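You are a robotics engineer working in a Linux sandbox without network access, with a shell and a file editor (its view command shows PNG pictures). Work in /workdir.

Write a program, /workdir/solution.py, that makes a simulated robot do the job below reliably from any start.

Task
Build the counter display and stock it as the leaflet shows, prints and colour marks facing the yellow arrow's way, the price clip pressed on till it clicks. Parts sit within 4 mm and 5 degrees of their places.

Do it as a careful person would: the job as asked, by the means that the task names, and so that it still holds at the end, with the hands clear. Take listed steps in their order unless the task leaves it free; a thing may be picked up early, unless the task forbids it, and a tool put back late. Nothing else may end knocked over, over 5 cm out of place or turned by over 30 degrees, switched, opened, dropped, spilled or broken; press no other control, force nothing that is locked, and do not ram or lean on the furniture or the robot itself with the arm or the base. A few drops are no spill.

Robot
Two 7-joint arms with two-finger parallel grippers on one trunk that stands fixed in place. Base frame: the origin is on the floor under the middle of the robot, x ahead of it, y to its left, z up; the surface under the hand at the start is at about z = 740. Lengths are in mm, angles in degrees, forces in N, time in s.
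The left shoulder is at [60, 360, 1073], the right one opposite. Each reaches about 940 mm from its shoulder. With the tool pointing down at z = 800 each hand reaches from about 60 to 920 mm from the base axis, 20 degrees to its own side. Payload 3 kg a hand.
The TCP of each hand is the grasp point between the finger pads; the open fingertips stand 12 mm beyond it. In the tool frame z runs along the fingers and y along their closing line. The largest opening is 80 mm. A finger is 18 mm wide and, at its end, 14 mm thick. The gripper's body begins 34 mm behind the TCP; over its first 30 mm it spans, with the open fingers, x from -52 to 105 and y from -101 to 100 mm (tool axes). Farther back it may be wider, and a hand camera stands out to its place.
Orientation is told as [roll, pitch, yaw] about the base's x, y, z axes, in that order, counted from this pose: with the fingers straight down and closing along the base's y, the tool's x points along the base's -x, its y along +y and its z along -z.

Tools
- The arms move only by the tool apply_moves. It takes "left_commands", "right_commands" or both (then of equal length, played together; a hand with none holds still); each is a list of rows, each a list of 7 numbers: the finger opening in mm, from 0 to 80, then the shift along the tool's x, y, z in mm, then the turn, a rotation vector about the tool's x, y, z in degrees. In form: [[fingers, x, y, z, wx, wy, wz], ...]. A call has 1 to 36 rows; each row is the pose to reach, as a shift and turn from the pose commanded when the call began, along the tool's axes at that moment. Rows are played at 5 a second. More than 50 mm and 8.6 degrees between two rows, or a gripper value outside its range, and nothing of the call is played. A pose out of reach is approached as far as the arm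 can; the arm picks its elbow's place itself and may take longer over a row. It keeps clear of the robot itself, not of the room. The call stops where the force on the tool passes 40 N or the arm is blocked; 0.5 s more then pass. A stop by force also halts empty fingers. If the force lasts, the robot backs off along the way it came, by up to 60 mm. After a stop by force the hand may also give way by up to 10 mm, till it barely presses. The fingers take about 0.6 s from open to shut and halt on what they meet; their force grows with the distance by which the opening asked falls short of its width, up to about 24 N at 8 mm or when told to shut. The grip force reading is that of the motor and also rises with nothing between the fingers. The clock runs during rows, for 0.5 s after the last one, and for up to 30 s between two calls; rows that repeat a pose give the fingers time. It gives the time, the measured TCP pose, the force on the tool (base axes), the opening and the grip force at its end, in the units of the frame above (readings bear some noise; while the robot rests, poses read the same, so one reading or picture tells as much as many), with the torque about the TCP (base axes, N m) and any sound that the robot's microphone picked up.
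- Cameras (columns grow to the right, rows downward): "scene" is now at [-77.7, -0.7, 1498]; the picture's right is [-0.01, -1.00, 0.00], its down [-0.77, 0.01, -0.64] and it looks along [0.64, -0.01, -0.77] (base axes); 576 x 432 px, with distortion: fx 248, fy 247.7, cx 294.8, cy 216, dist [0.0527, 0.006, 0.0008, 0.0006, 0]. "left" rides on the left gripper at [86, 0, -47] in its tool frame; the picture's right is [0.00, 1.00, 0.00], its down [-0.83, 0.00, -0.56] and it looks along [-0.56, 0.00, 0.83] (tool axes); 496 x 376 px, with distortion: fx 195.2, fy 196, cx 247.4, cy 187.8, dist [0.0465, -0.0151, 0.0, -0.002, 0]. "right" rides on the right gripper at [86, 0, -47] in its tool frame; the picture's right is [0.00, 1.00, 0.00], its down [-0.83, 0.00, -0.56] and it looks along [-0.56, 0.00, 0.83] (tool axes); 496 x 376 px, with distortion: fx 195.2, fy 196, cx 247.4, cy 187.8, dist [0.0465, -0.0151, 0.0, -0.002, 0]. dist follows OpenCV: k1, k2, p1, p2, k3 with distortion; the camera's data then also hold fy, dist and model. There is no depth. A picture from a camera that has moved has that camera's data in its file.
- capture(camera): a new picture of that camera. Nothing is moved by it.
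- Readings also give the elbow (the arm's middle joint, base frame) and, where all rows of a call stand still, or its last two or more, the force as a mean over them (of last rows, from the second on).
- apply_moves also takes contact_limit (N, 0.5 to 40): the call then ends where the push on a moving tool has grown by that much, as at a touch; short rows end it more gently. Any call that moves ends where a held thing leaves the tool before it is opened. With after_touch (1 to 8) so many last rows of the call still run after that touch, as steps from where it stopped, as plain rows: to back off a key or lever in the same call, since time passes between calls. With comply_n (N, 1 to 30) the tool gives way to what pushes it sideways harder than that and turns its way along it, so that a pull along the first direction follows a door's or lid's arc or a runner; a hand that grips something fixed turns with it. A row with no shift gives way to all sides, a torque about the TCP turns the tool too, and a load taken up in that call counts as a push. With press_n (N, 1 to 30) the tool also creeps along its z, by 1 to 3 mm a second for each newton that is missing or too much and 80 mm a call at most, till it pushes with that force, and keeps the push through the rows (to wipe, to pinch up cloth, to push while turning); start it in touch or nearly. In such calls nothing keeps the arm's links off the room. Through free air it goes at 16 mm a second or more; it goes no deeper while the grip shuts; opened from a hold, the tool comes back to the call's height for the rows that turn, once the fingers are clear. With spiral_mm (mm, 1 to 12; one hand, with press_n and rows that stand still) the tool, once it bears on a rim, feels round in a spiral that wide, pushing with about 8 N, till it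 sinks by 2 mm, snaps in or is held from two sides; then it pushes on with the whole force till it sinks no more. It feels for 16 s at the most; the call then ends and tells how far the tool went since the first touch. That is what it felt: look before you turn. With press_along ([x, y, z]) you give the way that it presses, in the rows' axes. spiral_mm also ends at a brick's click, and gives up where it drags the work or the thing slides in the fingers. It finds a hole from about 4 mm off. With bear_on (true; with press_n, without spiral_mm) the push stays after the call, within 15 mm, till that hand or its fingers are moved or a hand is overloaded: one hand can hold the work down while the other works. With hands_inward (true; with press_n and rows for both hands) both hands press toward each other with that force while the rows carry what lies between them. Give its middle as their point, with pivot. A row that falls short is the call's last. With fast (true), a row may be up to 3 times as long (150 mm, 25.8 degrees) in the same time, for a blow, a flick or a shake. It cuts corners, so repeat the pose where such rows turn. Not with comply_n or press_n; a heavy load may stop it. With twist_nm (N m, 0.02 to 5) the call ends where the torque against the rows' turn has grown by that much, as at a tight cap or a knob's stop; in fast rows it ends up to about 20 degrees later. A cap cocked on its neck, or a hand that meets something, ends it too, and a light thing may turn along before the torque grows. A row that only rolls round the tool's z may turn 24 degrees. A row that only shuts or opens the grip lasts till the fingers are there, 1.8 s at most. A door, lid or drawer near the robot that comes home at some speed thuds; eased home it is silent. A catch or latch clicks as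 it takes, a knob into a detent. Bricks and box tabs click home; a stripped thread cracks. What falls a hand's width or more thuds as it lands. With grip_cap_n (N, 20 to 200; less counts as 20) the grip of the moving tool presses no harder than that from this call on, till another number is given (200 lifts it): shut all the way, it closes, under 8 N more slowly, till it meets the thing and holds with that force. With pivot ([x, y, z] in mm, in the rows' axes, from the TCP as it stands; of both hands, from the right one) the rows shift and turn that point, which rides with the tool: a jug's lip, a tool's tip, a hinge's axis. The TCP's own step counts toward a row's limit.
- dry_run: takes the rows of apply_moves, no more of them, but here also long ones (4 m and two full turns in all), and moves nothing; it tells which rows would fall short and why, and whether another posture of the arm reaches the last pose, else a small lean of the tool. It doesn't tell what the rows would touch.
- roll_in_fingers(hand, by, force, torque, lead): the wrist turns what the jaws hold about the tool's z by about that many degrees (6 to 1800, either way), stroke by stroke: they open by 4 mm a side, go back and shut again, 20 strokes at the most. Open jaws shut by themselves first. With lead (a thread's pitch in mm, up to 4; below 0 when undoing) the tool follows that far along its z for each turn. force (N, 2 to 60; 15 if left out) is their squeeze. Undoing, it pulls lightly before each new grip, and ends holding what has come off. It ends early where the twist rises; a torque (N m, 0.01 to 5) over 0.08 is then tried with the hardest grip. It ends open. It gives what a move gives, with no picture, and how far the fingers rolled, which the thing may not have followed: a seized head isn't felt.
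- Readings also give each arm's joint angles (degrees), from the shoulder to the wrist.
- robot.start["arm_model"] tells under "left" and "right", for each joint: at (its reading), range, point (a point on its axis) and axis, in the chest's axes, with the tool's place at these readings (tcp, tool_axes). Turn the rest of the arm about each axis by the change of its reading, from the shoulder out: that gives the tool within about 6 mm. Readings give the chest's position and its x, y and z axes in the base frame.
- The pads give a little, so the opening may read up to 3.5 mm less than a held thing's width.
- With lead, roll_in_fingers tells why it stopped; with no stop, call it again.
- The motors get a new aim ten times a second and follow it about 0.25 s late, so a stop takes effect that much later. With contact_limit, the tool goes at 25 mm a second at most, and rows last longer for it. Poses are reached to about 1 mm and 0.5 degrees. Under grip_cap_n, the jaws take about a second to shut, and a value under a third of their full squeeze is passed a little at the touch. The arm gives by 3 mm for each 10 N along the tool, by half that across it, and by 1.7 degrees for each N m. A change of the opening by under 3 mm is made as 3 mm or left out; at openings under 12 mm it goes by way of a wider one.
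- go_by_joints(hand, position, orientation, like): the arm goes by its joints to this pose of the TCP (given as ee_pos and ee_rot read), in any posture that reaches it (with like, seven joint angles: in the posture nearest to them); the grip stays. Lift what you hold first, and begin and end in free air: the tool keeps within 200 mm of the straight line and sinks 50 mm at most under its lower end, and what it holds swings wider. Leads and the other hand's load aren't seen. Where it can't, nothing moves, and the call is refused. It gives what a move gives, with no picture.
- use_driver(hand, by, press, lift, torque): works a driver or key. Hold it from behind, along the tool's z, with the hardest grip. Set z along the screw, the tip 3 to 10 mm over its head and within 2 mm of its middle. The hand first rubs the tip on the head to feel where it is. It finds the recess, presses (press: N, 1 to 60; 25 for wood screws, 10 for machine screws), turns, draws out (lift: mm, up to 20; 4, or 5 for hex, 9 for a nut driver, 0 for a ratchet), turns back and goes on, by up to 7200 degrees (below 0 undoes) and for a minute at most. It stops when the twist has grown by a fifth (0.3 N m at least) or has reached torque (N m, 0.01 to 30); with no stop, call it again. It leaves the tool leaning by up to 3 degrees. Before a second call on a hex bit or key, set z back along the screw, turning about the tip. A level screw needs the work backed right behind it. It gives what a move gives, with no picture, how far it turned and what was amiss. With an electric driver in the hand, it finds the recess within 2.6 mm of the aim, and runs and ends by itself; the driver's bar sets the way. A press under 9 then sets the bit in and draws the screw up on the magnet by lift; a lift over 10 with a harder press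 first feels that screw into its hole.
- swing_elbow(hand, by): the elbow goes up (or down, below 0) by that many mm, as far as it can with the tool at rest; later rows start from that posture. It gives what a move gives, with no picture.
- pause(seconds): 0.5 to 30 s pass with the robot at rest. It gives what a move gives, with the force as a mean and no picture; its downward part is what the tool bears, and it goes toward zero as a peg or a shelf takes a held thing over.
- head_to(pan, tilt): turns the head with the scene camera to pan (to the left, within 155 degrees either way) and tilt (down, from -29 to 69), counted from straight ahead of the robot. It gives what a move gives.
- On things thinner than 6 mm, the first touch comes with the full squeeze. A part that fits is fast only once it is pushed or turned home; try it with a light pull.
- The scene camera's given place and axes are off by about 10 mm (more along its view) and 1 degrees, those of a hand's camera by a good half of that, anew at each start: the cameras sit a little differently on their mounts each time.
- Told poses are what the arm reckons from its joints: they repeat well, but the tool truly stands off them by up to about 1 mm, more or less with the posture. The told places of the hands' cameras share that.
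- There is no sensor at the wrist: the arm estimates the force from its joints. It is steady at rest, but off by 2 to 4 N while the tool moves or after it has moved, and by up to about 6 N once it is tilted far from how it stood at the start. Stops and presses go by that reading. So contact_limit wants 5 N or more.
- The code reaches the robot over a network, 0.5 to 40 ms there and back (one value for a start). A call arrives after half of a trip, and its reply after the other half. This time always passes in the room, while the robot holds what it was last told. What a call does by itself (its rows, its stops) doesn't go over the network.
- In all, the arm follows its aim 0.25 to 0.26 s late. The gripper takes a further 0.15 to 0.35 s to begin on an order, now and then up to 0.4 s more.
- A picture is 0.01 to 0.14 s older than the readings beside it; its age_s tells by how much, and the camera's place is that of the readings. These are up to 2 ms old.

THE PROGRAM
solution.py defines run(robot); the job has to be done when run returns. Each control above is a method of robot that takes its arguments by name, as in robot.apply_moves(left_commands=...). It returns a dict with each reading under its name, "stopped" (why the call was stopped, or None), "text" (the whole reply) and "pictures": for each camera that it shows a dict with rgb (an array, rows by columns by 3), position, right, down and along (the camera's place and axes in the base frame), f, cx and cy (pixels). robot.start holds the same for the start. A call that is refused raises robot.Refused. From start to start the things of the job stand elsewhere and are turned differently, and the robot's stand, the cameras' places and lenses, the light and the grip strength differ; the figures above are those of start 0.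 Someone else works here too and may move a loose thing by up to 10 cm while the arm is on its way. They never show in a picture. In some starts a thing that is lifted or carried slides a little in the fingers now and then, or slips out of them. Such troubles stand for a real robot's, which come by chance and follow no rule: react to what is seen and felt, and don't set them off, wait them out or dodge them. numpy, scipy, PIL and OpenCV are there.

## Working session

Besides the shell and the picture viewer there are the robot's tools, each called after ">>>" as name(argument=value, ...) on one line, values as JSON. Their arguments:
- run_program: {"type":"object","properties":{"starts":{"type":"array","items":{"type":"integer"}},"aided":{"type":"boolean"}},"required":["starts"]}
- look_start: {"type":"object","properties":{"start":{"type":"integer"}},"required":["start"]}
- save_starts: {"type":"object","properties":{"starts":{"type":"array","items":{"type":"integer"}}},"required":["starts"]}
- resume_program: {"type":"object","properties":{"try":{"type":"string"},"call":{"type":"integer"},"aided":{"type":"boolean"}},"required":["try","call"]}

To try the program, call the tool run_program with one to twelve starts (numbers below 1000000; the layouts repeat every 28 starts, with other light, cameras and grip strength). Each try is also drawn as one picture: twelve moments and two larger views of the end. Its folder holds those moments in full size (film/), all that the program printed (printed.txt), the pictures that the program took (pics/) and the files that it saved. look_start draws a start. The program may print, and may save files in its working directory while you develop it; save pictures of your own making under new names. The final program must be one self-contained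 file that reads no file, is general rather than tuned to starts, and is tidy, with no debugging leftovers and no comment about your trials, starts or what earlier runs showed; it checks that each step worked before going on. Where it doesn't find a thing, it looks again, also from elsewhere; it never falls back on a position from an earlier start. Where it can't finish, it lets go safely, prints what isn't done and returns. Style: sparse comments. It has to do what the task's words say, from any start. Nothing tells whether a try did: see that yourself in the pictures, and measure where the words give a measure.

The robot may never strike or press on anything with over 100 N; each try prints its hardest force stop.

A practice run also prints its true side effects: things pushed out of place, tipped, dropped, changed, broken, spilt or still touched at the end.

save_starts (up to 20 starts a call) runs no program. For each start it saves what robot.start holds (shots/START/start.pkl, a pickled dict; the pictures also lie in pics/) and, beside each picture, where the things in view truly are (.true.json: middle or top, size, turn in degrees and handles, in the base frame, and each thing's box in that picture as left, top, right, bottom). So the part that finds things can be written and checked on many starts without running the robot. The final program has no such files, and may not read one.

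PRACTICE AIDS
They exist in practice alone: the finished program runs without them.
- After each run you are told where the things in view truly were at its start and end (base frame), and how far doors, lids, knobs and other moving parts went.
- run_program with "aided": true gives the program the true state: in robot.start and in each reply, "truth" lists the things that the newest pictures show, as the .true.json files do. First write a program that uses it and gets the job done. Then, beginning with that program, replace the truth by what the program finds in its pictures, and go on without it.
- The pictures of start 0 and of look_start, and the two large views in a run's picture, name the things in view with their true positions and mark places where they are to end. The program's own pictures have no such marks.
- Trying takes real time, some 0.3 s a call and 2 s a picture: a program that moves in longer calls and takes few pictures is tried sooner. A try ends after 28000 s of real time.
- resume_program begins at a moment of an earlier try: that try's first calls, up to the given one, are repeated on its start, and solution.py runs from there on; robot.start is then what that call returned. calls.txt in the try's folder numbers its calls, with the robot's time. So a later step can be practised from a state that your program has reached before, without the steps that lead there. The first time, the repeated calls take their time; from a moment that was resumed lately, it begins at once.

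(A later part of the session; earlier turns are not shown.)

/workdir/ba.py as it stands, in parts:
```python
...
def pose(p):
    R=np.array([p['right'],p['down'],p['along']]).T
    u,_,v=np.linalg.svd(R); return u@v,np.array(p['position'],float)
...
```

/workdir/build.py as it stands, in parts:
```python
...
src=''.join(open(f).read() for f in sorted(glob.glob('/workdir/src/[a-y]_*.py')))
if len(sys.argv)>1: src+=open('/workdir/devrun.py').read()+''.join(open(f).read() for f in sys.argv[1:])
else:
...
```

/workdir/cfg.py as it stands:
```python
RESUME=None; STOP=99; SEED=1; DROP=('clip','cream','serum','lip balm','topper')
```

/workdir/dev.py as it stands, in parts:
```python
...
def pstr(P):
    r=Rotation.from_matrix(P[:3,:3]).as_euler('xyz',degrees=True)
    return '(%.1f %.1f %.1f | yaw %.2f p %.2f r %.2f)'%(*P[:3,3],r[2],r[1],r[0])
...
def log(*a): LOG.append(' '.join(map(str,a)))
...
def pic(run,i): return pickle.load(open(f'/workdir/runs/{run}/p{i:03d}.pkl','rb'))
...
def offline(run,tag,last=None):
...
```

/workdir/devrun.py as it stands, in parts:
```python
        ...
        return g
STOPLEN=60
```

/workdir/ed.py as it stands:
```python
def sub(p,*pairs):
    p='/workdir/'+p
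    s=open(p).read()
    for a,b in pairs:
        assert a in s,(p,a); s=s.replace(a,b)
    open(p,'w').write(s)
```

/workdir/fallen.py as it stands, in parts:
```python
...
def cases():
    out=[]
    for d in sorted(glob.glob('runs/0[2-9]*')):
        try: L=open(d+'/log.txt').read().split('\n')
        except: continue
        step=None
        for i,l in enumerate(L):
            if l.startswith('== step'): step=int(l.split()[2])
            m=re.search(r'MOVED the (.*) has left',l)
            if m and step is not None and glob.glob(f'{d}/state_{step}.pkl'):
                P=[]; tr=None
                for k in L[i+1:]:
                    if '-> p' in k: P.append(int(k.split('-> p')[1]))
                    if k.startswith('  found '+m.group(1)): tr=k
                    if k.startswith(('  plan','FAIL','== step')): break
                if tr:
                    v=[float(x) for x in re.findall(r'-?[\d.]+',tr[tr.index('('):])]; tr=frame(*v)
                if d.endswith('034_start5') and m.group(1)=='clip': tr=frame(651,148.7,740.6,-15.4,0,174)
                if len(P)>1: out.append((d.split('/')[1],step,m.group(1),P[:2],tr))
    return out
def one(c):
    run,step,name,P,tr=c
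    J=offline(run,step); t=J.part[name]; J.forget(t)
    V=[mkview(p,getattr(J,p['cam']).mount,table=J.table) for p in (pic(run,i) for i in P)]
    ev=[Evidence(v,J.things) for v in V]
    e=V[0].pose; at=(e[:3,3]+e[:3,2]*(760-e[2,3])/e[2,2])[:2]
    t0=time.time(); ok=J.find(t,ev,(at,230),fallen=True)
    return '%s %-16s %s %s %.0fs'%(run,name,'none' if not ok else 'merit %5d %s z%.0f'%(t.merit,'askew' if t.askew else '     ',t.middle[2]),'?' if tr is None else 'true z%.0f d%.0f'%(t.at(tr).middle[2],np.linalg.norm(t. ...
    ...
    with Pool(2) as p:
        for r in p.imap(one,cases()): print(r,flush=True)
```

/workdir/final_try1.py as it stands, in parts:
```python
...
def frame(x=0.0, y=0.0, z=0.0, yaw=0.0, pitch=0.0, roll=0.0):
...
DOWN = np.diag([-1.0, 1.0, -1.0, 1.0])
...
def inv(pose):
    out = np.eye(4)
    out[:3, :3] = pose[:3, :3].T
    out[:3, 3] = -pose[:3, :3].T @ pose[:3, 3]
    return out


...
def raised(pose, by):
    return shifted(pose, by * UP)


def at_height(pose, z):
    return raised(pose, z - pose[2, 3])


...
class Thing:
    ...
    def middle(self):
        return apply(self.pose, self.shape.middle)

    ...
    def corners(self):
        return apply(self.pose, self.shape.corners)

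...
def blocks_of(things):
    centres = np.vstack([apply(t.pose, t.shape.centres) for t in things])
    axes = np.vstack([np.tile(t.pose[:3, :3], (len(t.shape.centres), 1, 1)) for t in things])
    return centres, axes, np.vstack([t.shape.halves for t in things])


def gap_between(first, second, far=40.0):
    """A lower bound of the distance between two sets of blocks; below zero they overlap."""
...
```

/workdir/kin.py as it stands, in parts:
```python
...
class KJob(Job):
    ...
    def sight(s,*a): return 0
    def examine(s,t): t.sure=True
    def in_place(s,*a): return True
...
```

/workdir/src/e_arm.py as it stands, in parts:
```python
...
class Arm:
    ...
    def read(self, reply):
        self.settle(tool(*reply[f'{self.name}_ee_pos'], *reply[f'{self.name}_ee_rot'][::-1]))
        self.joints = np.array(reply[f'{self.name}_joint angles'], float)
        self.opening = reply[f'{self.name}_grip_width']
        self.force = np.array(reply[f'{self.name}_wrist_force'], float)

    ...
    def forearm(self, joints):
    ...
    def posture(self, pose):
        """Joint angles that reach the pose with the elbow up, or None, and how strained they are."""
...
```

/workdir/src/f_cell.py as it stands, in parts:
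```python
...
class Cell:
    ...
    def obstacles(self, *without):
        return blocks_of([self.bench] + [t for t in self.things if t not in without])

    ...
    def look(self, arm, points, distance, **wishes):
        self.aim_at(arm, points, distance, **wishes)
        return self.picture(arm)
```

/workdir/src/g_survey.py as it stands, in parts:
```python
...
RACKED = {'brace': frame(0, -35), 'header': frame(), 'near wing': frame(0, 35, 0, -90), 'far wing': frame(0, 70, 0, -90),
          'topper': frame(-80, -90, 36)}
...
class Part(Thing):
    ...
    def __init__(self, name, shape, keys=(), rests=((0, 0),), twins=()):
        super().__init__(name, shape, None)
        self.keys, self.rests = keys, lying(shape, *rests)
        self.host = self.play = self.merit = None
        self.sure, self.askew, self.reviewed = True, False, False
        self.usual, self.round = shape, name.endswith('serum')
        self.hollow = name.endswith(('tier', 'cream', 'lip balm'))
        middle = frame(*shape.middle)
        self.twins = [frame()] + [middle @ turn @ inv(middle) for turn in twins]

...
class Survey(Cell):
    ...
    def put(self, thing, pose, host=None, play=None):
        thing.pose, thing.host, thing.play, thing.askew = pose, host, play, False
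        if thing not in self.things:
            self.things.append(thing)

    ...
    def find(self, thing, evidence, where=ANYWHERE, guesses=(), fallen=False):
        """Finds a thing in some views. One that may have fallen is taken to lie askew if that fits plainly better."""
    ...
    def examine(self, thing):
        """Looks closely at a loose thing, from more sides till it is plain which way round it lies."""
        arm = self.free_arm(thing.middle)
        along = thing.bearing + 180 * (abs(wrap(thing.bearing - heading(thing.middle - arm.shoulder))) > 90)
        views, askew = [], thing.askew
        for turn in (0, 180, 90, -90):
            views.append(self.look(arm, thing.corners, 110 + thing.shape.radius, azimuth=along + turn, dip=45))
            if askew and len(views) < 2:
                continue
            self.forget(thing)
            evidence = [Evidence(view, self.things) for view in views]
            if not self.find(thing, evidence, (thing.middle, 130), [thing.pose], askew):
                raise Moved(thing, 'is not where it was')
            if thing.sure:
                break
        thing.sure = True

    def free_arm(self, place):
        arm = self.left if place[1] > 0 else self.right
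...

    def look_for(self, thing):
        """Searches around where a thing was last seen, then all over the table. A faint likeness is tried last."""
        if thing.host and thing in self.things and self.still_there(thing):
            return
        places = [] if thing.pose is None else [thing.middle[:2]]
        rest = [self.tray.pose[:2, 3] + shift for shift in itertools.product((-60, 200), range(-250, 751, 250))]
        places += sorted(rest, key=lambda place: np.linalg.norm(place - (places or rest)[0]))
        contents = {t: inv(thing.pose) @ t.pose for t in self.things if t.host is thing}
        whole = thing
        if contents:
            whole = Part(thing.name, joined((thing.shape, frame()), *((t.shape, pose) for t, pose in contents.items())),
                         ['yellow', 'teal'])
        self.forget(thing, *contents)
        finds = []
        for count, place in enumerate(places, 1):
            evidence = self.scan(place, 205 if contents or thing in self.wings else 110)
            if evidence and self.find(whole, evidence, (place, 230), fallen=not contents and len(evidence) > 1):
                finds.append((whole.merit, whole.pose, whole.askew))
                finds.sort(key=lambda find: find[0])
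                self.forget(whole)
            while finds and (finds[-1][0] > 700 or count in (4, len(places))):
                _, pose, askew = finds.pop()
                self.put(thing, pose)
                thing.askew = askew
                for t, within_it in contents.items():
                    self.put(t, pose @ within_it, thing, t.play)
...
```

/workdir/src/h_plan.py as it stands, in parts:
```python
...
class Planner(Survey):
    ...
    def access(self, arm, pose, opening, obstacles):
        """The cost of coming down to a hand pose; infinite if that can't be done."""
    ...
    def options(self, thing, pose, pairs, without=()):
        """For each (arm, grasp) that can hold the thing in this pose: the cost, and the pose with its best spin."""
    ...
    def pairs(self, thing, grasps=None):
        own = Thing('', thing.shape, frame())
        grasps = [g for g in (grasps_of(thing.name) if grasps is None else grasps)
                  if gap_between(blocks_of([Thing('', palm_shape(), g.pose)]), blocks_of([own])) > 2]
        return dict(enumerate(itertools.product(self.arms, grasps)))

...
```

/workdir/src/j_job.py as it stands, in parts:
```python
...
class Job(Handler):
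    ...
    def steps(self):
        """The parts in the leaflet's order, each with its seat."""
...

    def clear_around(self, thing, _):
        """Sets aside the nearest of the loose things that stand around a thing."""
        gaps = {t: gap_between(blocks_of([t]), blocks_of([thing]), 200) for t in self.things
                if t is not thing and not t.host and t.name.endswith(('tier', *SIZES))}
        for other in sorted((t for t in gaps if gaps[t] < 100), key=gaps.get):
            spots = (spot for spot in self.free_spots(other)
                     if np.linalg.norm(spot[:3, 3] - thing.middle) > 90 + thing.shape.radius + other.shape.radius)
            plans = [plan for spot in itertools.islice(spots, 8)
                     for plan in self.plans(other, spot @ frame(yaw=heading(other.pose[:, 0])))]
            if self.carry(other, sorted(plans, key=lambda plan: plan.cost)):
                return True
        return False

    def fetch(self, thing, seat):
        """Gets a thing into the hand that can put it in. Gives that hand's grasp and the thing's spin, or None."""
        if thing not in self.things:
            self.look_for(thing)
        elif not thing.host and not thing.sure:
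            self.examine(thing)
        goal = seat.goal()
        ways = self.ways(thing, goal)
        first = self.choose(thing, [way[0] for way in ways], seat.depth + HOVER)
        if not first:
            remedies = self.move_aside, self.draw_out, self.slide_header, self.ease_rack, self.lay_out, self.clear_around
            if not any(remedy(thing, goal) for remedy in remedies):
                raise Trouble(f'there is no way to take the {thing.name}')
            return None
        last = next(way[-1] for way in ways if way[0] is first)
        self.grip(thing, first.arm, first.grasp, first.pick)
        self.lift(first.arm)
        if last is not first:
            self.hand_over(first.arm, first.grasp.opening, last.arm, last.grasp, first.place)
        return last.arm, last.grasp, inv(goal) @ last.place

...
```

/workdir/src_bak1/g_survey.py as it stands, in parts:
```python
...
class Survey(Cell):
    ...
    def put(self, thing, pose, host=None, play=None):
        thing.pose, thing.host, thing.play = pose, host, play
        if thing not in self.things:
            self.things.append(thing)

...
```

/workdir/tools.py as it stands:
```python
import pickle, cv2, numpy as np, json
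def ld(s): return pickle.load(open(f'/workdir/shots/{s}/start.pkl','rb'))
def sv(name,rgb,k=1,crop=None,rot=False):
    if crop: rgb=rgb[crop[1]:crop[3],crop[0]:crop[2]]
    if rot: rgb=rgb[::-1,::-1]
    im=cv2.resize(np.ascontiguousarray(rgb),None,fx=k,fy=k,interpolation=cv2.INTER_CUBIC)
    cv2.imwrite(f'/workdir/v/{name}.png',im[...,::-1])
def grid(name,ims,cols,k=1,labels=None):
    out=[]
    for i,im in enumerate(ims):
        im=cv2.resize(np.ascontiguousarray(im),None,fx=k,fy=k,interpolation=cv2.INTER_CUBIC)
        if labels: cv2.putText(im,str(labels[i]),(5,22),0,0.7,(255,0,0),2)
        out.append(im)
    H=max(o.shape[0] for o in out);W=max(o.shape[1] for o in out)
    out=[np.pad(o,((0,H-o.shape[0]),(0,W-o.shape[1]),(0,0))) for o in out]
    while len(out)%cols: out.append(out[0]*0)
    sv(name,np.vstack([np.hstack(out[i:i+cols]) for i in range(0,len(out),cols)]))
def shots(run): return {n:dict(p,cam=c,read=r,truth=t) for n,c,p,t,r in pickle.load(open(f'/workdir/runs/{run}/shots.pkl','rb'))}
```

```bash
cd /workdir && cat > t35.py <<'E'
from dev import *
J=offline('033_start20',15); t,seat=list(J.steps())[15]; goal=seat.goal()
P=J.pairs(t); O=J.options(t,t.pose,P)
for n in O:
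    a,g=P[n]; H=goal@g.pose; j,s=a.posture(H); print(a.name,pstr(t.pose@g.pose@DOWN),round(O[n][0],1),'|',pstr(H@DOWN),J.access(a,H,g.opening,J.obstacles(t)),s,j is not None and [(o.name,round(gp)) for o in J.things if (gp:=gap_between(blocks_of([a.forearm(j)]),blocks_of([o])))<30])
E
python t35.py | cut -c1-300;  awk '/== step 15/,/== step 16/' runs/033_start20/log.txt | cut -c1-130 | head -50
```

```text
right (234.0 -503.4 756.8 | yaw -92.00 p 50.00 r 0.00) 2.2 | (373.0 -35.1 853.5 | yaw 177.46 p -39.76 r 0.00) inf 0.08102706654339084 []
right (234.0 -502.3 757.9 | yaw -92.00 p 40.00 r 0.00) 2.6 | (374.1 -35.2 852.4 | yaw 177.46 p -49.76 r 0.00) inf 0.08415649021073854 [('far wing', 16), ('yellow cream', 24)]
== step 15 yellow lip balm call 578
#579 dry every row is in reach
#580 apply r t933 n17 [296.8, -436.0, 824.8] [-149.8, -36.2, 0.0] w 79.7 F [1.8, -0.5, -1.3]  
#581 capture right -> p117
  search yellow lip balm [(884, 0.54), (880, 0.54), (844, 0.52), (839, 0.51)]
  found yellow lip balm 884 0.51 0.54 (235.4 -437.0 751.0 | 0.0 90.0 92.4) 
  turns yellow lip balm [1241, 1240, 1233, 1233]
#582 dry every row is in reach
#583 apply r t938 n14 [255.1, -510.6, 814.3] [119.7, -36.2, 0.2] w 79.7 F [1.9, -1.2, -1.2]  
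#584 capture right -> p118
  search yellow lip balm [(2066, 0.51), (2045, 0.51), (1583, 0.43), (1569, 0.42)]
  found yellow lip balm 2066 0.59 0.51 (234.3 -435.1 751.1 | -1.5 0.0 90.0) 
  turns yellow lip balm [3181, 3116, 3097, 3037]
#585 dry every row is in reach
#586 apply l t942 n15 [428.5, 569.6, 1142.1] [0.0, 0.1, 0.2] w 35.8 F [-1.1, -0.4, 0.5]  
#587 dry every row is in reach
#588 apply r t947 n21 [428.7, -569.9, 1140.6] [0.0, -0.3, 0.1] w 79.7 F [-0.7, -1.0, -1.6]  
#589 dry every row is in reach
  plan yellow lip balm right 12.8 (0.0 6.2 32.5 | -90.0 -50.0 -0.0) of 5
#590 apply r t949 n2 [428.7, -569.9, 1140.6] [0.1, -0.4, 0.1] w 33.3 F [-0.6, -1.0, -1.6]  
#591 dry every row is in reach
#592 apply r t953 n19 [233.3, -467.8, 807.4] [-91.3, 39.8, 0.2] w 33.3 F [0.0, 0.6, -2.3]  
#593 capture right -> p119
  recheck yellow lip balm 0.75 [ 2.   0.   0.2 -0.  -0.2 -0. ]
  search yellow lip balm [(2761, 0.76), (2751, 0.76), (2740, 0.76), (2739, 0.76)]
#594 apply r t954 n1 [235.4, -467.8, 784.3] [-91.8, 40.0, 0.1] w 33.3 F [0.4, 0.1, -2.5]  
#595 apply r t958 n15 [235.4, -467.7, 757.6] [-91.8, 40.0, 0.0] w 33.3 F [-0.2, 0.3, -1.7] {'contact_limit': 8} 
#596 apply r t959 n2 [235.4, -467.7, 757.5] [-91.8, 40.0, 0.0] w 21.1 F [-0.2, 0.4, -1.8]  
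#597 apply r t961 n4 [235.5, -467.8, 771.5] [-91.9, 40.0, 0.0] w 21.1 F [-0.2, 0.4, -3.5] {'contact_limit': 20} 
#598 dry every row is in reach
#599 apply r t968 n35 [498.1, -113.2, 1047.7] [47.3, -25.2, -0.2] w 21.1 F [-2.1, 0.6, -2.6]  
#600 apply r t971 n13 [579.8, -3.4, 1043.6] [90.2, -45.1, -0.3] w 21.1 F [1.3, 1.5, -1.0]  
#601 apply l t972 n2 [429.0, 569.2, 1141.9] [0.0, 0.1, 0.2] w 35.8 F [-2.3, 0.5, -0.5]  
#602 dry every row is in reach
#603 apply l t978 n26 [580.8, 36.7, 1103.3] [90.1, 44.8, -0.3] w 35.8 F [-2.2, 2.2, 0.0]  
#604 capture left -> p120
#605 capture right -> p121
  held still 1.02 0.30 0.73 slid 0.98 0.30 0.77 [-1.2  0.6  1.   0.1 -1.   0.2]
  sight yellow lip balm [-1.2  0.7  0.5  0.  -0.2  0.1] yellow  0.77/87
  taker sees [-0.2  0.  -1.2  0.  -0.   0. ] (np.float64(0.7322493445800795), 45)
#606 apply l t980 n1 [579.4, 27.7, 1091.9] [89.6, 44.8, -0.3] w 35.8 F [-1.2, 0.1, 1.4]  
#607 apply l t982 n8 [580.1, 10.7, 1074.7] [89.6, 44.8, -0.4] w 35.8 F [-2.5, -0.7, 0.1] {'contact_limit': 6} 
#608 apply l t983 n2 [579.5, 10.6, 1074.7] [89.6, 44.8, -0.3] w 18.2 F [-2.8, -1.4, 0.7]  
#609 apply r t985 n2 [580.1, -3.6, 1043.7] [90.2, -45.1, -0.3] w 33.3 F [-0.6, 0.4, -1.9]  
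#610 apply r t986 n5 [579.5, -38.8, 1078.6] [90.2, -45.1, -0.3] w 33.3 F [0.2, 0.4, -2.1]  
#611 dry every row is in reach
#612 apply l t993 n29 [539.8, 162.4, 1041.3] [-56.5, 13.5, 0.3] w 18.2 F [-2.9, 0.0, -2.0]  
#613 apply l t1000 n30 [363.4, -35.4, 889.6] [177.6, 40.5, 0.0] w 18.2 F [-2.9, 0.9, -1.7]  
#614 apply r t1002 n2 [579.5, -38.8, 1078.4] [90.2, -45.1, -0.3] w 80.0 F [0.2, 0.5, -2.5]  
#615 dry every row is in reach
```

```bash
cd /workdir && python - <<'E'
from ed import sub
sub('src/g_survey.py',('''        self.sure, self.askew, self.reviewed = True, False, False
''','''        self.sure, self.askew, self.reviewed, self.examined = True, False, False, False
'''),
('''        thing.pose, thing.host, thing.play, thing.askew = pose, host, play, False
''','''        thing.pose, thing.host, thing.play = pose, host, play
        thing.askew = thing.examined = False
'''),
('''                break
        thing.sure = True
''','''                break
        thing.sure = thing.examined = True
'''))
sub('src/j_job.py',('''    def clear_around(self''','''    def look_again(self, thing, _):
        if thing.host or thing.examined:
            return False
        self.examine(thing)
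        return True

    def clear_around(self'''),
('''            remedies = self.move_aside, self.draw_out, self.slide_header, self.ease_rack, self.lay_out, self.clear_around
''','''            remedies = (self.move_aside, self.draw_out, self.slide_header, self.ease_rack, self.look_again, self.lay_out,
                        self.clear_around)
'''))
sub('kin.py',('t.sure=True','t.sure=t.examined=True'))
sub('devrun.py',('STOPLEN=60','STOPLEN=90'))
E
echo "RESUME=None; STOP=6; SEED=2; DROP=('wing','brace','tier')" > cfg.py; python build.py cfg.py devstate.py xd.py
```

```text
2608 lines
```

>>> run_program(starts=[5,26,11,1,6,9])

```text
start 5: the program ran to its end; ended at 290 s after 186 calls; force stops 0; side effects: none; picture: runs/035_start5/film.png
truly, at the start (base frame, mm): display base middle [672.0, -13.0, 758.0], turned -101.0 degrees; stepped wing middle [665.0, 363.0, 849.0], turned -99.0 degrees; stepped wing middle [660.0, 329.0, 849.0], turned -99.0 degrees; back brace middle [649.0, 260.0, 777.0], turned -9.0 degrees; header card middle [654.0, 295.0, 799.0], turned -9.0 degrees; round topper middle [562.0, 218.0, 785.0], turned -9.0 degrees; lip balm tier middle [712.0, -310.0, 762.0], turned -90.0 degrees; lip balm carton middle [518.0, -310.0, 785.0], turned -90.0 degrees; lip balm carton middle [518.0, -198.0, 785.0], turned -90.0 degrees; lip balm carton middle [559.0, -515.0, 751.0], turned 1.0 degrees; serum tier middle [778.0, -310.0, 762.0], turned -90.0 degrees; serum bottle middle [518.0, -366.0, 788.0], turned -90.0 degrees; serum bottle middle [576.0, -343.0, 788.0], turned -90.0 degrees; serum bottle middle [682.0, -485.0, 779.0], turned -120.0 degrees; cream tier middle [646.0, -310.0, 762.0], turned -90.0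 degrees; cream carton middle [484.0, -483.0, 782.0], turned -163.0 degrees
truly, at the end (base frame, mm): display base middle [672.0, -15.0, 758.0], turned -101.0 degrees; stepped wing middle [665.0, 364.0, 849.0], turned -99.0 degrees; stepped wing middle [660.0, 334.0, 849.0], turned -99.0 degrees; back brace middle [649.0, 260.0, 777.0], turned -9.0 degrees; header card middle [555.0, 310.0, 799.0], turned -9.0 degrees; round topper middle [562.0, 218.0, 785.0], turned -9.0 degrees; lip balm tier middle [712.0, -310.0, 762.0], turned -90.0 degrees; lip balm carton middle [518.0, -310.0, 785.0], turned -90.0 degrees; lip balm carton middle [518.0, -198.0, 785.0], turned -90.0 degrees; lip balm carton middle [559.0, -515.0, 751.0], turned 1.0 degrees; serum tier middle [778.0, -310.0, 762.0], turned -90.0 degrees; serum bottle middle [518.0, -366.0, 788.0], turned -90.0 degrees; serum bottle middle [576.0, -343.0, 788.0], turned -90.0 degrees; serum bottle middle [682.0, -485.0, 779.0], turned -120.0 degrees; cream tier middle [646.0, -310.0, 762.0], turned -90.0 degrees; cream carton middle [484.0, -483.0, 782.0], turned -163.0 degrees
the near wing has left the fingers; looking for it again

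start 26: the program ran to its end; ended at 323 s after 199 calls; force stops 0; side effects: none; picture: runs/035_start26/film.png
truly, at the start (base frame, mm): display base middle [683.0, 111.0, 758.0], turned -93.0 degrees; stepped wing middle [613.0, 472.0, 849.0], turned -94.0 degrees; stepped wing middle [611.0, 437.0, 849.0], turned -94.0 degrees; back brace middle [606.0, 368.0, 777.0], turned -4.0 degrees; header card middle [608.0, 403.0, 799.0], turned -4.0 degrees; round topper middle [522.0, 318.0, 785.0], turned -4.0 degrees; lip balm tier middle [697.0, -203.0, 762.0], turned -91.0 degrees; lip balm carton middle [503.0, -199.0, 785.0], turned -91.0 degrees; lip balm carton middle [495.0, -380.0, 776.0], turned 158.0 degrees; lip balm carton middle [565.0, -403.0, 751.0], turned 1.0 degrees; serum tier middle [763.0, -204.0, 762.0], turned -91.0 degrees; serum bottle middle [502.0, -255.0, 788.0], turned -91.0 degrees; serum bottle middle [560.0, -233.0, 788.0], turned -91.0 degrees; serum bottle middle [504.0, -143.0, 788.0], turned -91.0 degrees; cream tier middle [631.0, -201.0, 762.0], turned -91.0 degrees; cream carton middle [632.0, -379.0, 782.0], turned -74.0 degrees
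truly, at the end (base frame, mm): display base middle [684.0, 112.0, 758.0], turned -94.0 degrees; stepped wing middle [613.0, 472.0, 849.0], turned -94.0 degrees; stepped wing middle [609.0, 431.0, 849.0], turned -94.0 degrees; back brace middle [606.0, 368.0, 777.0], turned -4.0 degrees; header card middle [608.0, 403.0, 799.0], turned -4.0 degrees; round topper middle [522.0, 318.0, 785.0], turned -4.0 degrees; lip balm tier middle [697.0, -203.0, 762.0], turned -91.0 degrees; lip balm carton middle [503.0, -199.0, 785.0], turned -91.0 degrees; lip balm carton middle [495.0, -380.0, 776.0], turned 158.0 degrees; lip balm carton middle [565.0, -403.0, 751.0], turned 1.0 degrees; serum tier middle [763.0, -204.0, 762.0], turned -91.0 degrees; serum bottle middle [502.0, -255.0, 788.0], turned -91.0 degrees; serum bottle middle [560.0, -233.0, 788.0], turned -91.0 degrees; serum bottle middle [504.0, -143.0, 788.0], turned -91.0 degrees; cream tier middle [631.0, -201.0, 762.0], turned -91.0 degrees; cream carton middle [632.0, -379.0, 782.0], turned -74.0 degrees
the near wing has left the fingers; looking for it again

start 11: the program ran to its end; ended at 784 s after 485 calls; force stops 0; side effects: none; picture: runs/035_start11/film.png
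truly, at the start (base frame, mm): display base middle [406.0, -47.0, 758.0], turned -97.0 degrees; stepped wing middle [401.0, 307.0, 849.0], turned -89.0 degrees; stepped wing middle [401.0, 273.0, 849.0], turned -89.0 degrees; back brace middle [402.0, 202.0, 777.0], turned 1.0 degrees; header card middle [401.0, 237.0, 799.0], turned 1.0 degrees; round topper middle [322.0, 146.0, 785.0], turned 1.0 degrees; lip balm tier middle [512.0, -360.0, 762.0], turned -90.0 degrees; lip balm carton middle [318.0, -360.0, 785.0], turned -90.0 degrees; lip balm carton middle [318.0, -248.0, 785.0], turned -90.0 degrees; lip balm carton middle [361.0, -538.0, 776.0], turned -52.0 degrees; serum tier middle [578.0, -360.0, 762.0], turned -90.0 degrees; serum bottle middle [318.0, -416.0, 788.0], turned -90.0 degrees; serum bottle middle [376.0, -393.0, 788.0], turned -90.0 degrees; serum bottle middle [318.0, -304.0, 788.0], turned -90.0 degrees; cream tier middle [446.0, -360.0, 762.0], turned -90.0 degrees; cream carton middle [490.0, -535.0, 782.0], turned 60.0 degrees
truly, at the end (base frame, mm): display base middle [410.0, -48.0, 758.0], turned -97.0 degrees; stepped wing middle [409.0, -160.0, 844.0], turned -97.0 degrees; stepped wing middle [437.0, 61.0, 844.0], turned -97.0 degrees; back brace middle [402.0, 202.0, 777.0], turned 0.0 degrees; header card middle [302.0, 234.0, 799.0], turned 0.0 degrees; round topper middle [322.0, 146.0, 785.0], turned 1.0 degrees; lip balm tier middle [355.0, -40.0, 793.0], turned -97.0 degrees; lip balm carton middle [318.0, -360.0, 785.0], turned -90.0 degrees; lip balm carton middle [318.0, -248.0, 785.0], turned -90.0 degrees; lip balm carton middle [361.0, -538.0, 776.0], turned -52.0 degrees; serum tier middle [404.0, -47.0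, 829.0], turned -97.0 degrees; serum bottle middle [318.0, -416.0, 788.0], turned -90.0 degrees; serum bottle middle [376.0, -393.0, 788.0], turned -90.0 degrees; serum bottle middle [318.0, -304.0, 788.0], turned -90.0 degrees; cream tier middle [452.0, -54.0, 865.0], turned -97.0 degrees; cream carton middle [490.0, -535.0, 782.0], turned 60.0 degrees
the near wing has left the fingers; looking for it again
the far wing has left the fingers; looking for it again
the brace has left the fingers; looking for it again
the lip balm tier has left the fingers; looking for it again
the serum tier has left the fingers; looking for it again
the cream tier has left the fingers; looking for it again

start 1: the program ran to its end; ended at 801 s after 497 calls; force stops 0; side effects: none; picture: runs/035_start1/film.png
truly, at the start (base frame, mm): display base middle [451.0, -10.0, 758.0], turned -90.0 degrees; stepped wing middle [461.0, 356.0, 849.0], turned -95.0 degrees; stepped wing middle [458.0, 322.0, 849.0], turned -95.0 degrees; back brace middle [452.0, 252.0, 777.0], turned -5.0 degrees; header card middle [455.0, 287.0, 799.0], turned -5.0 degrees; round topper middle [367.0, 204.0, 785.0], turned -5.0 degrees; lip balm tier middle [504.0, -294.0, 762.0], turned -87.0 degrees; lip balm carton middle [310.0, -305.0, 785.0], turned -87.0 degrees; lip balm carton middle [304.0, -193.0, 785.0], turned -87.0 degrees; lip balm carton middle [316.0, -416.0, 785.0], turned -87.0 degrees; serum tier middle [570.0, -291.0, 762.0], turned -87.0 degrees; serum bottle middle [313.0, -360.0, 788.0], turned -87.0 degrees; serum bottle middle [370.0, -334.0, 788.0], turned -87.0 degrees; serum bottle middle [311.0, -486.0, 779.0], turned -48.0 degrees; cream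 tier middle [438.0, -298.0, 762.0], turned -87.0 degrees; cream carton middle [371.0, -488.0, 782.0], turned -152.0 degrees
truly, at the end (base frame, mm): display base middle [452.0, -10.0, 758.0], turned -90.0 degrees; stepped wing middle [463.0, -122.0, 844.0], turned -90.0 degrees; stepped wing middle [465.0, 101.0, 844.0], turned -91.0 degrees; back brace middle [451.0, 253.0, 777.0], turned -5.0 degrees; header card middle [555.0, 282.0, 799.0], turned -5.0 degrees; round topper middle [367.0, 204.0, 785.0], turned -5.0 degrees; lip balm tier middle [395.0, -10.0, 793.0], turned -91.0 degrees; lip balm carton middle [310.0, -305.0, 785.0], turned -87.0 degrees; lip balm carton middle [304.0, -193.0, 785.0], turned -87.0 degrees; lip balm carton middle [316.0, -416.0, 785.0], turned -87.0 degrees; serum tier middle [445.0, -10.0, 829.0], turned -91.0 degrees; serum bottle middle [313.0, -360.0, 788.0], turned -87.0 degrees; serum bottle middle [370.0, -334.0, 788.0], turned -87.0 degrees; serum bottle middle [311.0, -486.0, 779.0], turned -48.0 degrees; cream tier middle [493.0, -10.0, 865.0], turned -91.0 degrees; cream carton middle [371.0, -488.0, 782.0], turned -152.0 degrees
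the near wing has left the fingers; looking for it again
the far wing has left the fingers; looking for it again
the brace has left the fingers; looking for it again
the lip balm tier has left the fingers; looking for it again
the serum tier has left the fingers; looking for it again
the cream tier has left the fingers; looking for it again

start 6: the program ran to its end; ended at 314 s after 197 calls; force stops 0; side effects: none; picture: runs/035_start6/film.png
truly, at the start (base frame, mm): display base middle [553.0, 61.0, 758.0], turned -8.0 degrees; stepped wing middle [592.0, 404.0, 849.0], turned -89.0 degrees; stepped wing middle [593.0, 369.0, 849.0], turned -89.0 degrees; back brace middle [593.0, 299.0, 777.0], turned 1.0 degrees; header card middle [592.0, 334.0, 799.0], turned 1.0 degrees; round topper middle [513.0, 243.0, 785.0], turned 1.0 degrees; lip balm tier middle [653.0, -242.0, 762.0], turned -86.0 degrees; lip balm carton middle [460.0, -257.0, 785.0], turned -86.0 degrees; lip balm carton middle [451.0, -146.0, 785.0], turned -86.0 degrees; lip balm carton middle [443.0, -427.0, 776.0], turned -131.0 degrees; serum tier middle [735.0, -323.0, 762.0], turned 102.0 degrees; serum bottle middle [464.0, -313.0, 788.0], turned -86.0 degrees; serum bottle middle [520.0, -286.0, 788.0], turned -86.0 degrees; serum bottle middle [455.0, -201.0, 788.0], turned -86.0 degrees; cream tier middle [587.0, -247.0, 762.0], turned -86.0 degrees; cream carton middle [581.0, -461.0, 758.0], turned 77.0 degrees
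truly, at the end (base frame, mm): display base middle [554.0, 63.0, 758.0], turned -8.0 degrees; stepped wing middle [592.0, 404.0, 849.0], turned -89.0 degrees; stepped wing middle [581.0, 360.0, 849.0], turned -89.0 degrees; back brace middle [593.0, 299.0, 777.0], turned 1.0 degrees; header card middle [513.0, 329.0, 799.0], turned 1.0 degrees; round topper middle [514.0, 243.0, 785.0], turned 1.0 degrees; lip balm tier middle [653.0, -242.0, 762.0], turned -86.0 degrees; lip balm carton middle [460.0, -257.0, 785.0], turned -86.0 degrees; lip balm carton middle [451.0, -146.0, 785.0], turned -86.0 degrees; lip balm carton middle [443.0, -427.0, 776.0], turned -131.0 degrees; serum tier middle [735.0, -323.0, 762.0], turned 102.0 degrees; serum bottle middle [464.0, -313.0, 788.0], turned -86.0 degrees; serum bottle middle [520.0, -286.0, 788.0], turned -86.0 degrees; serum bottle middle [455.0, -201.0, 788.0], turned -86.0 degrees; cream tier middle [587.0, -247.0, 762.0], turned -86.0 degrees; cream carton middle [581.0, -461.0, 758.0], turned 77.0 degrees
the near wing has left the fingers; looking for it again

start 9: the program ran to its end; ended at 279 s after 181 calls; force stops 0; side effects: none; picture: runs/035_start9/film.png
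truly, at the start (base frame, mm): display base middle [423.0, 36.0, 758.0], turned 13.0 degrees; stepped wing middle [375.0, 415.0, 849.0], turned -95.0 degrees; stepped wing middle [372.0, 381.0, 849.0], turned -95.0 degrees; back brace middle [366.0, 311.0, 777.0], turned -5.0 degrees; header card middle [369.0, 346.0, 799.0], turned -5.0 degrees; round topper middle [282.0, 262.0, 785.0], turned -5.0 degrees; lip balm tier middle [462.0, -260.0, 762.0], turned -90.0 degrees; lip balm carton middle [268.0, -260.0, 785.0], turned -90.0 degrees; lip balm carton middle [268.0, -148.0, 785.0], turned -90.0 degrees; lip balm carton middle [300.0, -463.0, 751.0], turned 13.0 degrees; serum tier middle [528.0, -260.0, 762.0], turned -90.0 degrees; serum bottle middle [268.0, -316.0, 788.0], turned -90.0 degrees; serum bottle middle [326.0, -293.0, 788.0], turned -90.0 degrees; serum bottle middle [268.0, -204.0, 788.0], turned -90.0 degrees; cream tier middle [396.0, -260.0, 762.0], turned -90.0 degrees; cream carton middle [326.0, -359.0, 791.0], turned -90.0 degrees
truly, at the end (base frame, mm): display base middle [423.0, 38.0, 758.0], turned 13.0 degrees; stepped wing middle [375.0, 416.0, 849.0], turned -95.0 degrees; stepped wing middle [371.0, 381.0, 849.0], turned -95.0 degrees; back brace middle [366.0, 311.0, 777.0], turned -5.0 degrees; header card middle [289.0, 353.0, 799.0], turned -5.0 degrees; round topper middle [282.0, 262.0, 785.0], turned -5.0 degrees; lip balm tier middle [462.0, -260.0, 762.0], turned -90.0 degrees; lip balm carton middle [268.0, -260.0, 785.0], turned -90.0 degrees; lip balm carton middle [268.0, -148.0, 785.0], turned -90.0 degrees; lip balm carton middle [300.0, -463.0, 751.0], turned 13.0 degrees; serum tier middle [528.0,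 -260.0, 762.0], turned -90.0 degrees; serum bottle middle [268.0, -316.0, 788.0], turned -90.0 degrees; serum bottle middle [326.0, -293.0, 788.0], turned -90.0 degrees; serum bottle middle [268.0, -204.0, 788.0], turned -90.0 degrees; cream tier middle [396.0, -260.0, 762.0], turned -90.0 degrees; cream carton middle [326.0, -359.0, 791.0], turned -90.0 degrees
the near wing has left the fingers; looking for it again
```

```bash
cd /workdir && python an.py 035 | cut -c1-420; awk '/DROP/,0' runs/035_start5/log.txt | grep -v -E "dry every|capture|apply" | cut -c1-150 | head -30; python - <<'E'
from dev import *
ims=[]
for r in ('035_start5','035_start26','035_start6','035_start9'):
    L=open(f'runs/{r}/log.txt').read().split('DROP')[1]; I=[int(l.split('-> p')[1]) for l in L.split('\n') if '-> p' in l][:2]
    ims+=[pic(r,i)['rgb'][::-1,::-1] for i in I]
grid('a',ims,4,.8)
E
```

```text
##### 035_start1
  0 clip @50 | slid 0 1 2 -0 -4 -0 0.76
  1 near wing @101 | DROP; plan wing left 1.2
  2 far wing @171 | DROP; plan wing left 0.8
  3 brace @230 | FAIL Trouble('the brace is not to be seen') look_for:1652 < install:2501 < run:2604 t532; DROP
  4 lip balm tier @327 | DROP; plan tier right 1.8
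  5 serum tier @376 | DROP; plan tier right 0.5
  6 cream tier @425 | DROP; plan tier right 22.3; slid 1 0 7 -0 -0 -0 0.72; set down cream tier left -0.1; plan tier right 1.0; slid -1 1 4 -0 0 -0 0.76
##### 035_start11
  0 clip @52 | rechk 4 -1 -0 0 -0 0 0.53
  1 near wing @99 | DROP; plan wing left 3.6
  2 far wing @156 | DROP; plan wing left 8.3
  3 brace @229 | FAIL Trouble('the brace is not to be seen') look_for:1652 < install:2501 < run:2604 t501; DROP
  4 lip balm tier @314 | DROP; plan tier right 2.3
  5 serum tier @366 | DROP; plan tier right 0.6
  6 cream tier @416 | DROP; plan tier right 22.1; set down cream tier left -0.3; plan tier right 0.9
##### 035_start26
  1 near wing @114 | FAIL Trouble('the near wing is not to be seen') look_for:1652 < install:2501 < run:2604 t323; DROP
##### 035_start5
  0 clip @48 | left 2.8
  1 near wing @93 | FAIL Trouble('the near wing is not to be seen') look_for:1652 < install:2501 < run:2604 t290; DROP
##### 035_start6
  0 clip @59 | left 2.6
  1 near wing @104 | FAIL Trouble('the near wing is not to be seen') look_for:1652 < install:2501 < run:2604 t314; rechk -0 -0 0 -0 0 0 0.29; DROP
##### 035_start9
  1 near wing @94 | FAIL Trouble('the near wing is not to be seen') look_for:1652 < install:2501 < run:2604 t279; rechk -0 0 -0 -0 -0 0 0.32; DROP
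  DROP near wing (659.1 330.9 873.1 | -98.8 0.3 -0.1)
  MOVED the near wing has left the fingers
  search near wing [(0, 0.04), (0, 0.04)]
  tumbled near wing [(0, 0.03), (0, 0.03)]
  search near wing [(0, 0.05), (0, 0.04)]
  tumbled near wing [(473, 0.39), (0, 0.15)]
  search near wing [(0, 0.06), (0, 0.03)]
  tumbled near wing [(0, 0.03), (0, 0.01)]
#133 dry left hand would fall short: row 1, 2 (row 1: the arm is stretched; short by 20.0 mm and 30.0 degrees; another posture of the arm reaches the 
  search near wing [(0, 0.08), (0, 0.04)]
  tumbled near wing [(0, 0.06), (0, 0.04)]
  search near wing [(0, 0.08), (0, 0.08)]
  tumbled near wing [(2404, 0.51), (0, 0.13)]
  found near wing 2404 0.19 0.51 (659.1 330.1 748.9 | -98.9 -2.7 0.2) askew
  turns near wing [2414]
  search near wing [(0, 0.07), (0, 0.01)]
  tumbled near wing [(45, 0.3), (0, 0.04)]
  search near wing [(0, 0.06), (0, 0.02)]
  tumbled near wing [(0, 0.06), (0, 0.07)]
  search near wing [(0, 0.25), (0, 0.02)]
  tumbled near wing [(0, 0.07), (0, 0.11)]
  search near wing [(0, 0.15), (0, 0.14)]
  tumbled near wing [(0, 0.03), (0, 0.0)]
#171 dry right hand would fall short: row 1, 2 (row 1: the arm is stretched; short by 15.0 mm and 23.0 degrees; another posture of the arm reaches the
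  search near wing [(0, 0.0), (0, 0.0)]
  tumbled near wing [(0, 0.04), (0, 0.09)]
  search near wing [(0, 0.07), (0, 0.04)]
  tumbled near wing [(0, 0.05), (0, 0.03)]
  search near wing [(0, 0.0), (0, 0.0)]
  tumbled near wing [(0, 0.0), (0, 0.08)]
```

View /workdir/v/a.png

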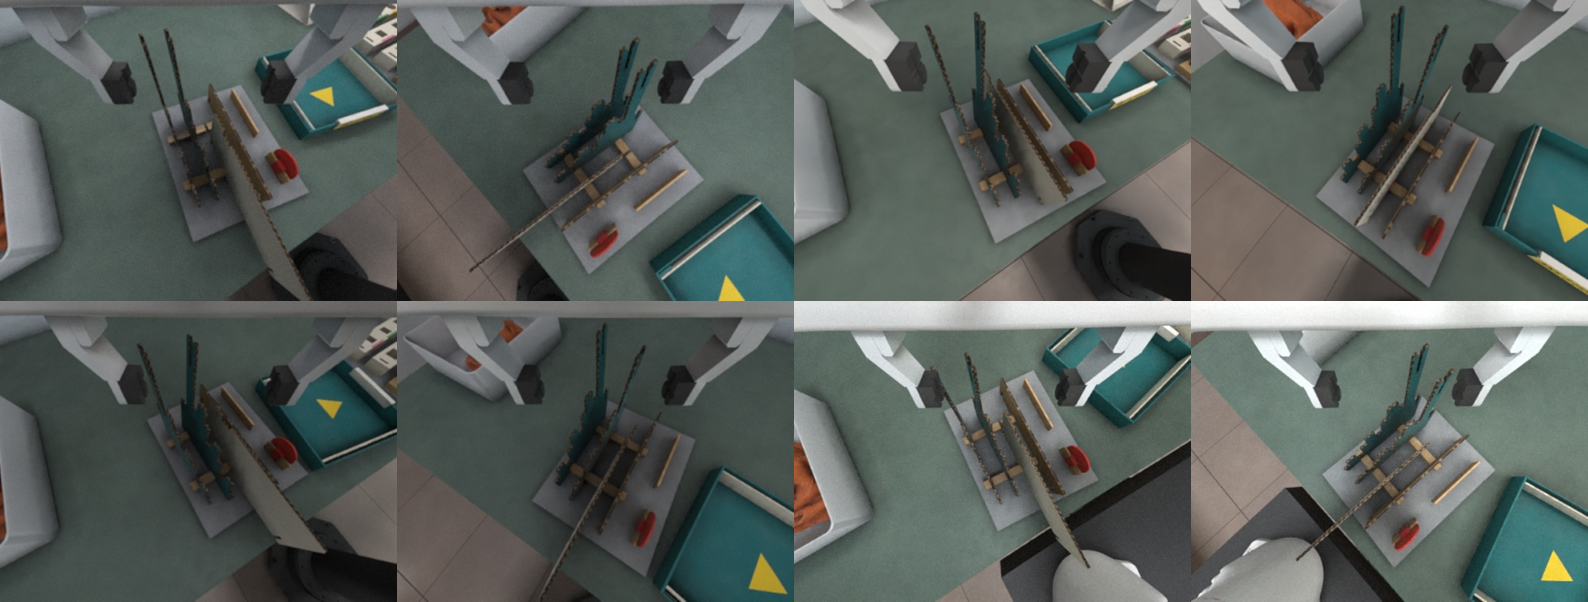

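```bash
cd /workdir && python - <<'E'
from ed import sub
sub('src/g_survey.py',('''            views.append(self.look(arm, thing.corners, 110 + thing.shape.radius, azimuth=along + turn, dip=45))
''','''            views.append(self.look(arm, thing.corners, 110 + thing.shape.radius, dip=45,
                                   azimuth=along + turn + 55 * (thing.name in RACKED)))
'''),
('''    def look_for(self, thing):''','''    def landings(self, thing):
        """How a thing may stand after a fall straight down: on or in what lies under it, upright or leaning."""
        foot = frame(*thing.middle[:2], thing.corners[:, 2].min(), thing.bearing)
        floor = at_height(foot, self.floor(thing.middle[None, :2])[0])
        return [raised(floor, lift) @ frame(roll=lean) @ inv(foot) @ thing.pose
                for lift in (0, 16, 36) for lean in (0, 5, -5, 12, -12, 24, -24)]

    def look_for(self, thing):'''),
('''        places = [] if thing.pose is None else [thing.middle[:2]]
''','''        places, guesses = ([], []) if thing.pose is None else ([thing.middle[:2]], self.landings(thing))
'''),
('''            if evidence and self.find(whole, evidence, (place, 230), fallen=not contents and len(evidence) > 1):
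''','''            fallen = not contents and len(evidence) > 1
            if evidence and self.find(whole, evidence, (place, 230), guesses * (fallen and count < 4), fallen):
'''))
sub('fallen.py',("""                if len(P)>1: out.append((d.split('/')[1],step,m.group(1),P[:2],tr))""","""                dr=[k for k in L[i-6:i] if 'DROP' in k]; dr=frame(*[float(x) for x in re.findall(r'-?[\\d.]+',dr[0][dr[0].index('('):])]) if dr else None
                if len(P)>1: out.append((d.split('/')[1],step,m.group(1),P[:2],tr,dr))"""),
("run,step,name,P,tr=c","run,step,name,P,tr,dr=c"),
("t0=time.time(); ok=J.find(t,ev,(at,230),fallen=True)","""G=[]
    if dr is not None: t.pose=dr; G=J.landings(t)
    t0=time.time(); ok=J.find(t,ev,(at,230),G,True)"""),
("p.imap(one,cases())","p.imap(one,[c for c in cases() if c[0]>=sys.argv[1]])"))
E
OMP_NUM_THREADS=1 python fallen.py 034 2>&1 | cut -c1-100
```

```text
034_start10 clip             merit  2998       z745 true z745 d6 err 0 5s
034_start10 pink cream       merit  2763       z791 true z791 d5 err 0 4s
034_start10 green cream      merit  2249       z791 true z791 d9 err 1 4s
034_start10 yellow cream     merit  1770       z762 true z762 d47 err 1 3s
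034_start10 green serum      merit   865       z788 true z788 d9 err 1 4s
034_start10 yellow serum     none true z788 d5 4s
034_start10 green lip balm   merit  1321 askew z780 true z781 d14 err 1 5s
034_start10 pink lip balm    merit  1092       z785 true z785 d10 err 1 6s
034_start10 pink serum       merit   754       z788 true z788 d7 err 1 4s
034_start10 yellow lip balm  merit   265       z776 true z776 d10 err 0 4s
034_start10 topper           merit  1493 askew z746 true z746 d56 err 1 5s
034_start26 clip             merit  2056       z754 true z754 d4 err 1 5s
034_start27 clip             merit  2386       z748 true z748 d23 err 0 5s
034_start27 pink cream       merit  3805 askew z778 true z779 d58 err 1 4s
034_start27 green cream      merit  2552       z791 true z791 d11 err 0 4s
034_start27 yellow cream     merit  2888 askew z773 true z774 d36 err 1 3s
034_start27 pink serum       merit   336       z763 true z1002 d345 err 445 4s
034_start27 green serum      merit  1305       z788 true z788 d10 err 0 5s
034_start27 yellow serum     merit  1535       z754 true z754 d11 err 1 5s
034_start27 yellow serum     merit  1411       z754 true z754 d11 err 1 3s
034_start27 pink lip balm    merit  1784 askew z774 true z772 d11 err 2 4s
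034_start27 green lip balm   merit  1553       z776 true z776 d10 err 1 5s
034_start27 yellow lip balm  merit  1477       z751 true z751 d11 err 0 4s
034_start27 topper           merit   556 askew z784 true z785 d11 err 1 4s
034_start5 clip             merit   424 askew z747 true z752 d30 err 6 6s
034_start5 green serum      none ? 3s
035_start1 near wing        none true z851 d6 4s
035_start1 far wing         merit  1274 askew z858 true z850 d7 err 9 4s
035_start1 brace            merit  1954 askew z794 true z751 d32 err 52 3s
035_start1 lip balm tier    merit  3079       z762 true z762 d5 err 3 5s
035_start1 serum tier       merit  2547       z762 true z762 d5 err 3 4s
035_start1 cream tier       merit  2111       z762 true z762 d3 err 4 5s
035_start11 near wing        merit  6627 askew z852 true z852 d48 err 0 4s
035_start11 far wing         none true z838 d71 3s
035_start11 brace            merit  2206 askew z773 ? 4s
035_start11 lip balm tier    merit 12953       z762 true z762 d5 err 1 5s
035_start11 serum tier       merit 12983       z762 true z762 d5 err 1 5s
035_start11 cream tier       merit 12795       z762 true z762 d5 err 2 5s
035_start26 near wing        none ? 4s
035_start5 near wing        none true z849 d11 4s
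035_start6 near wing        none true z849 d21 4s
035_start9 near wing        none ? 3s
```

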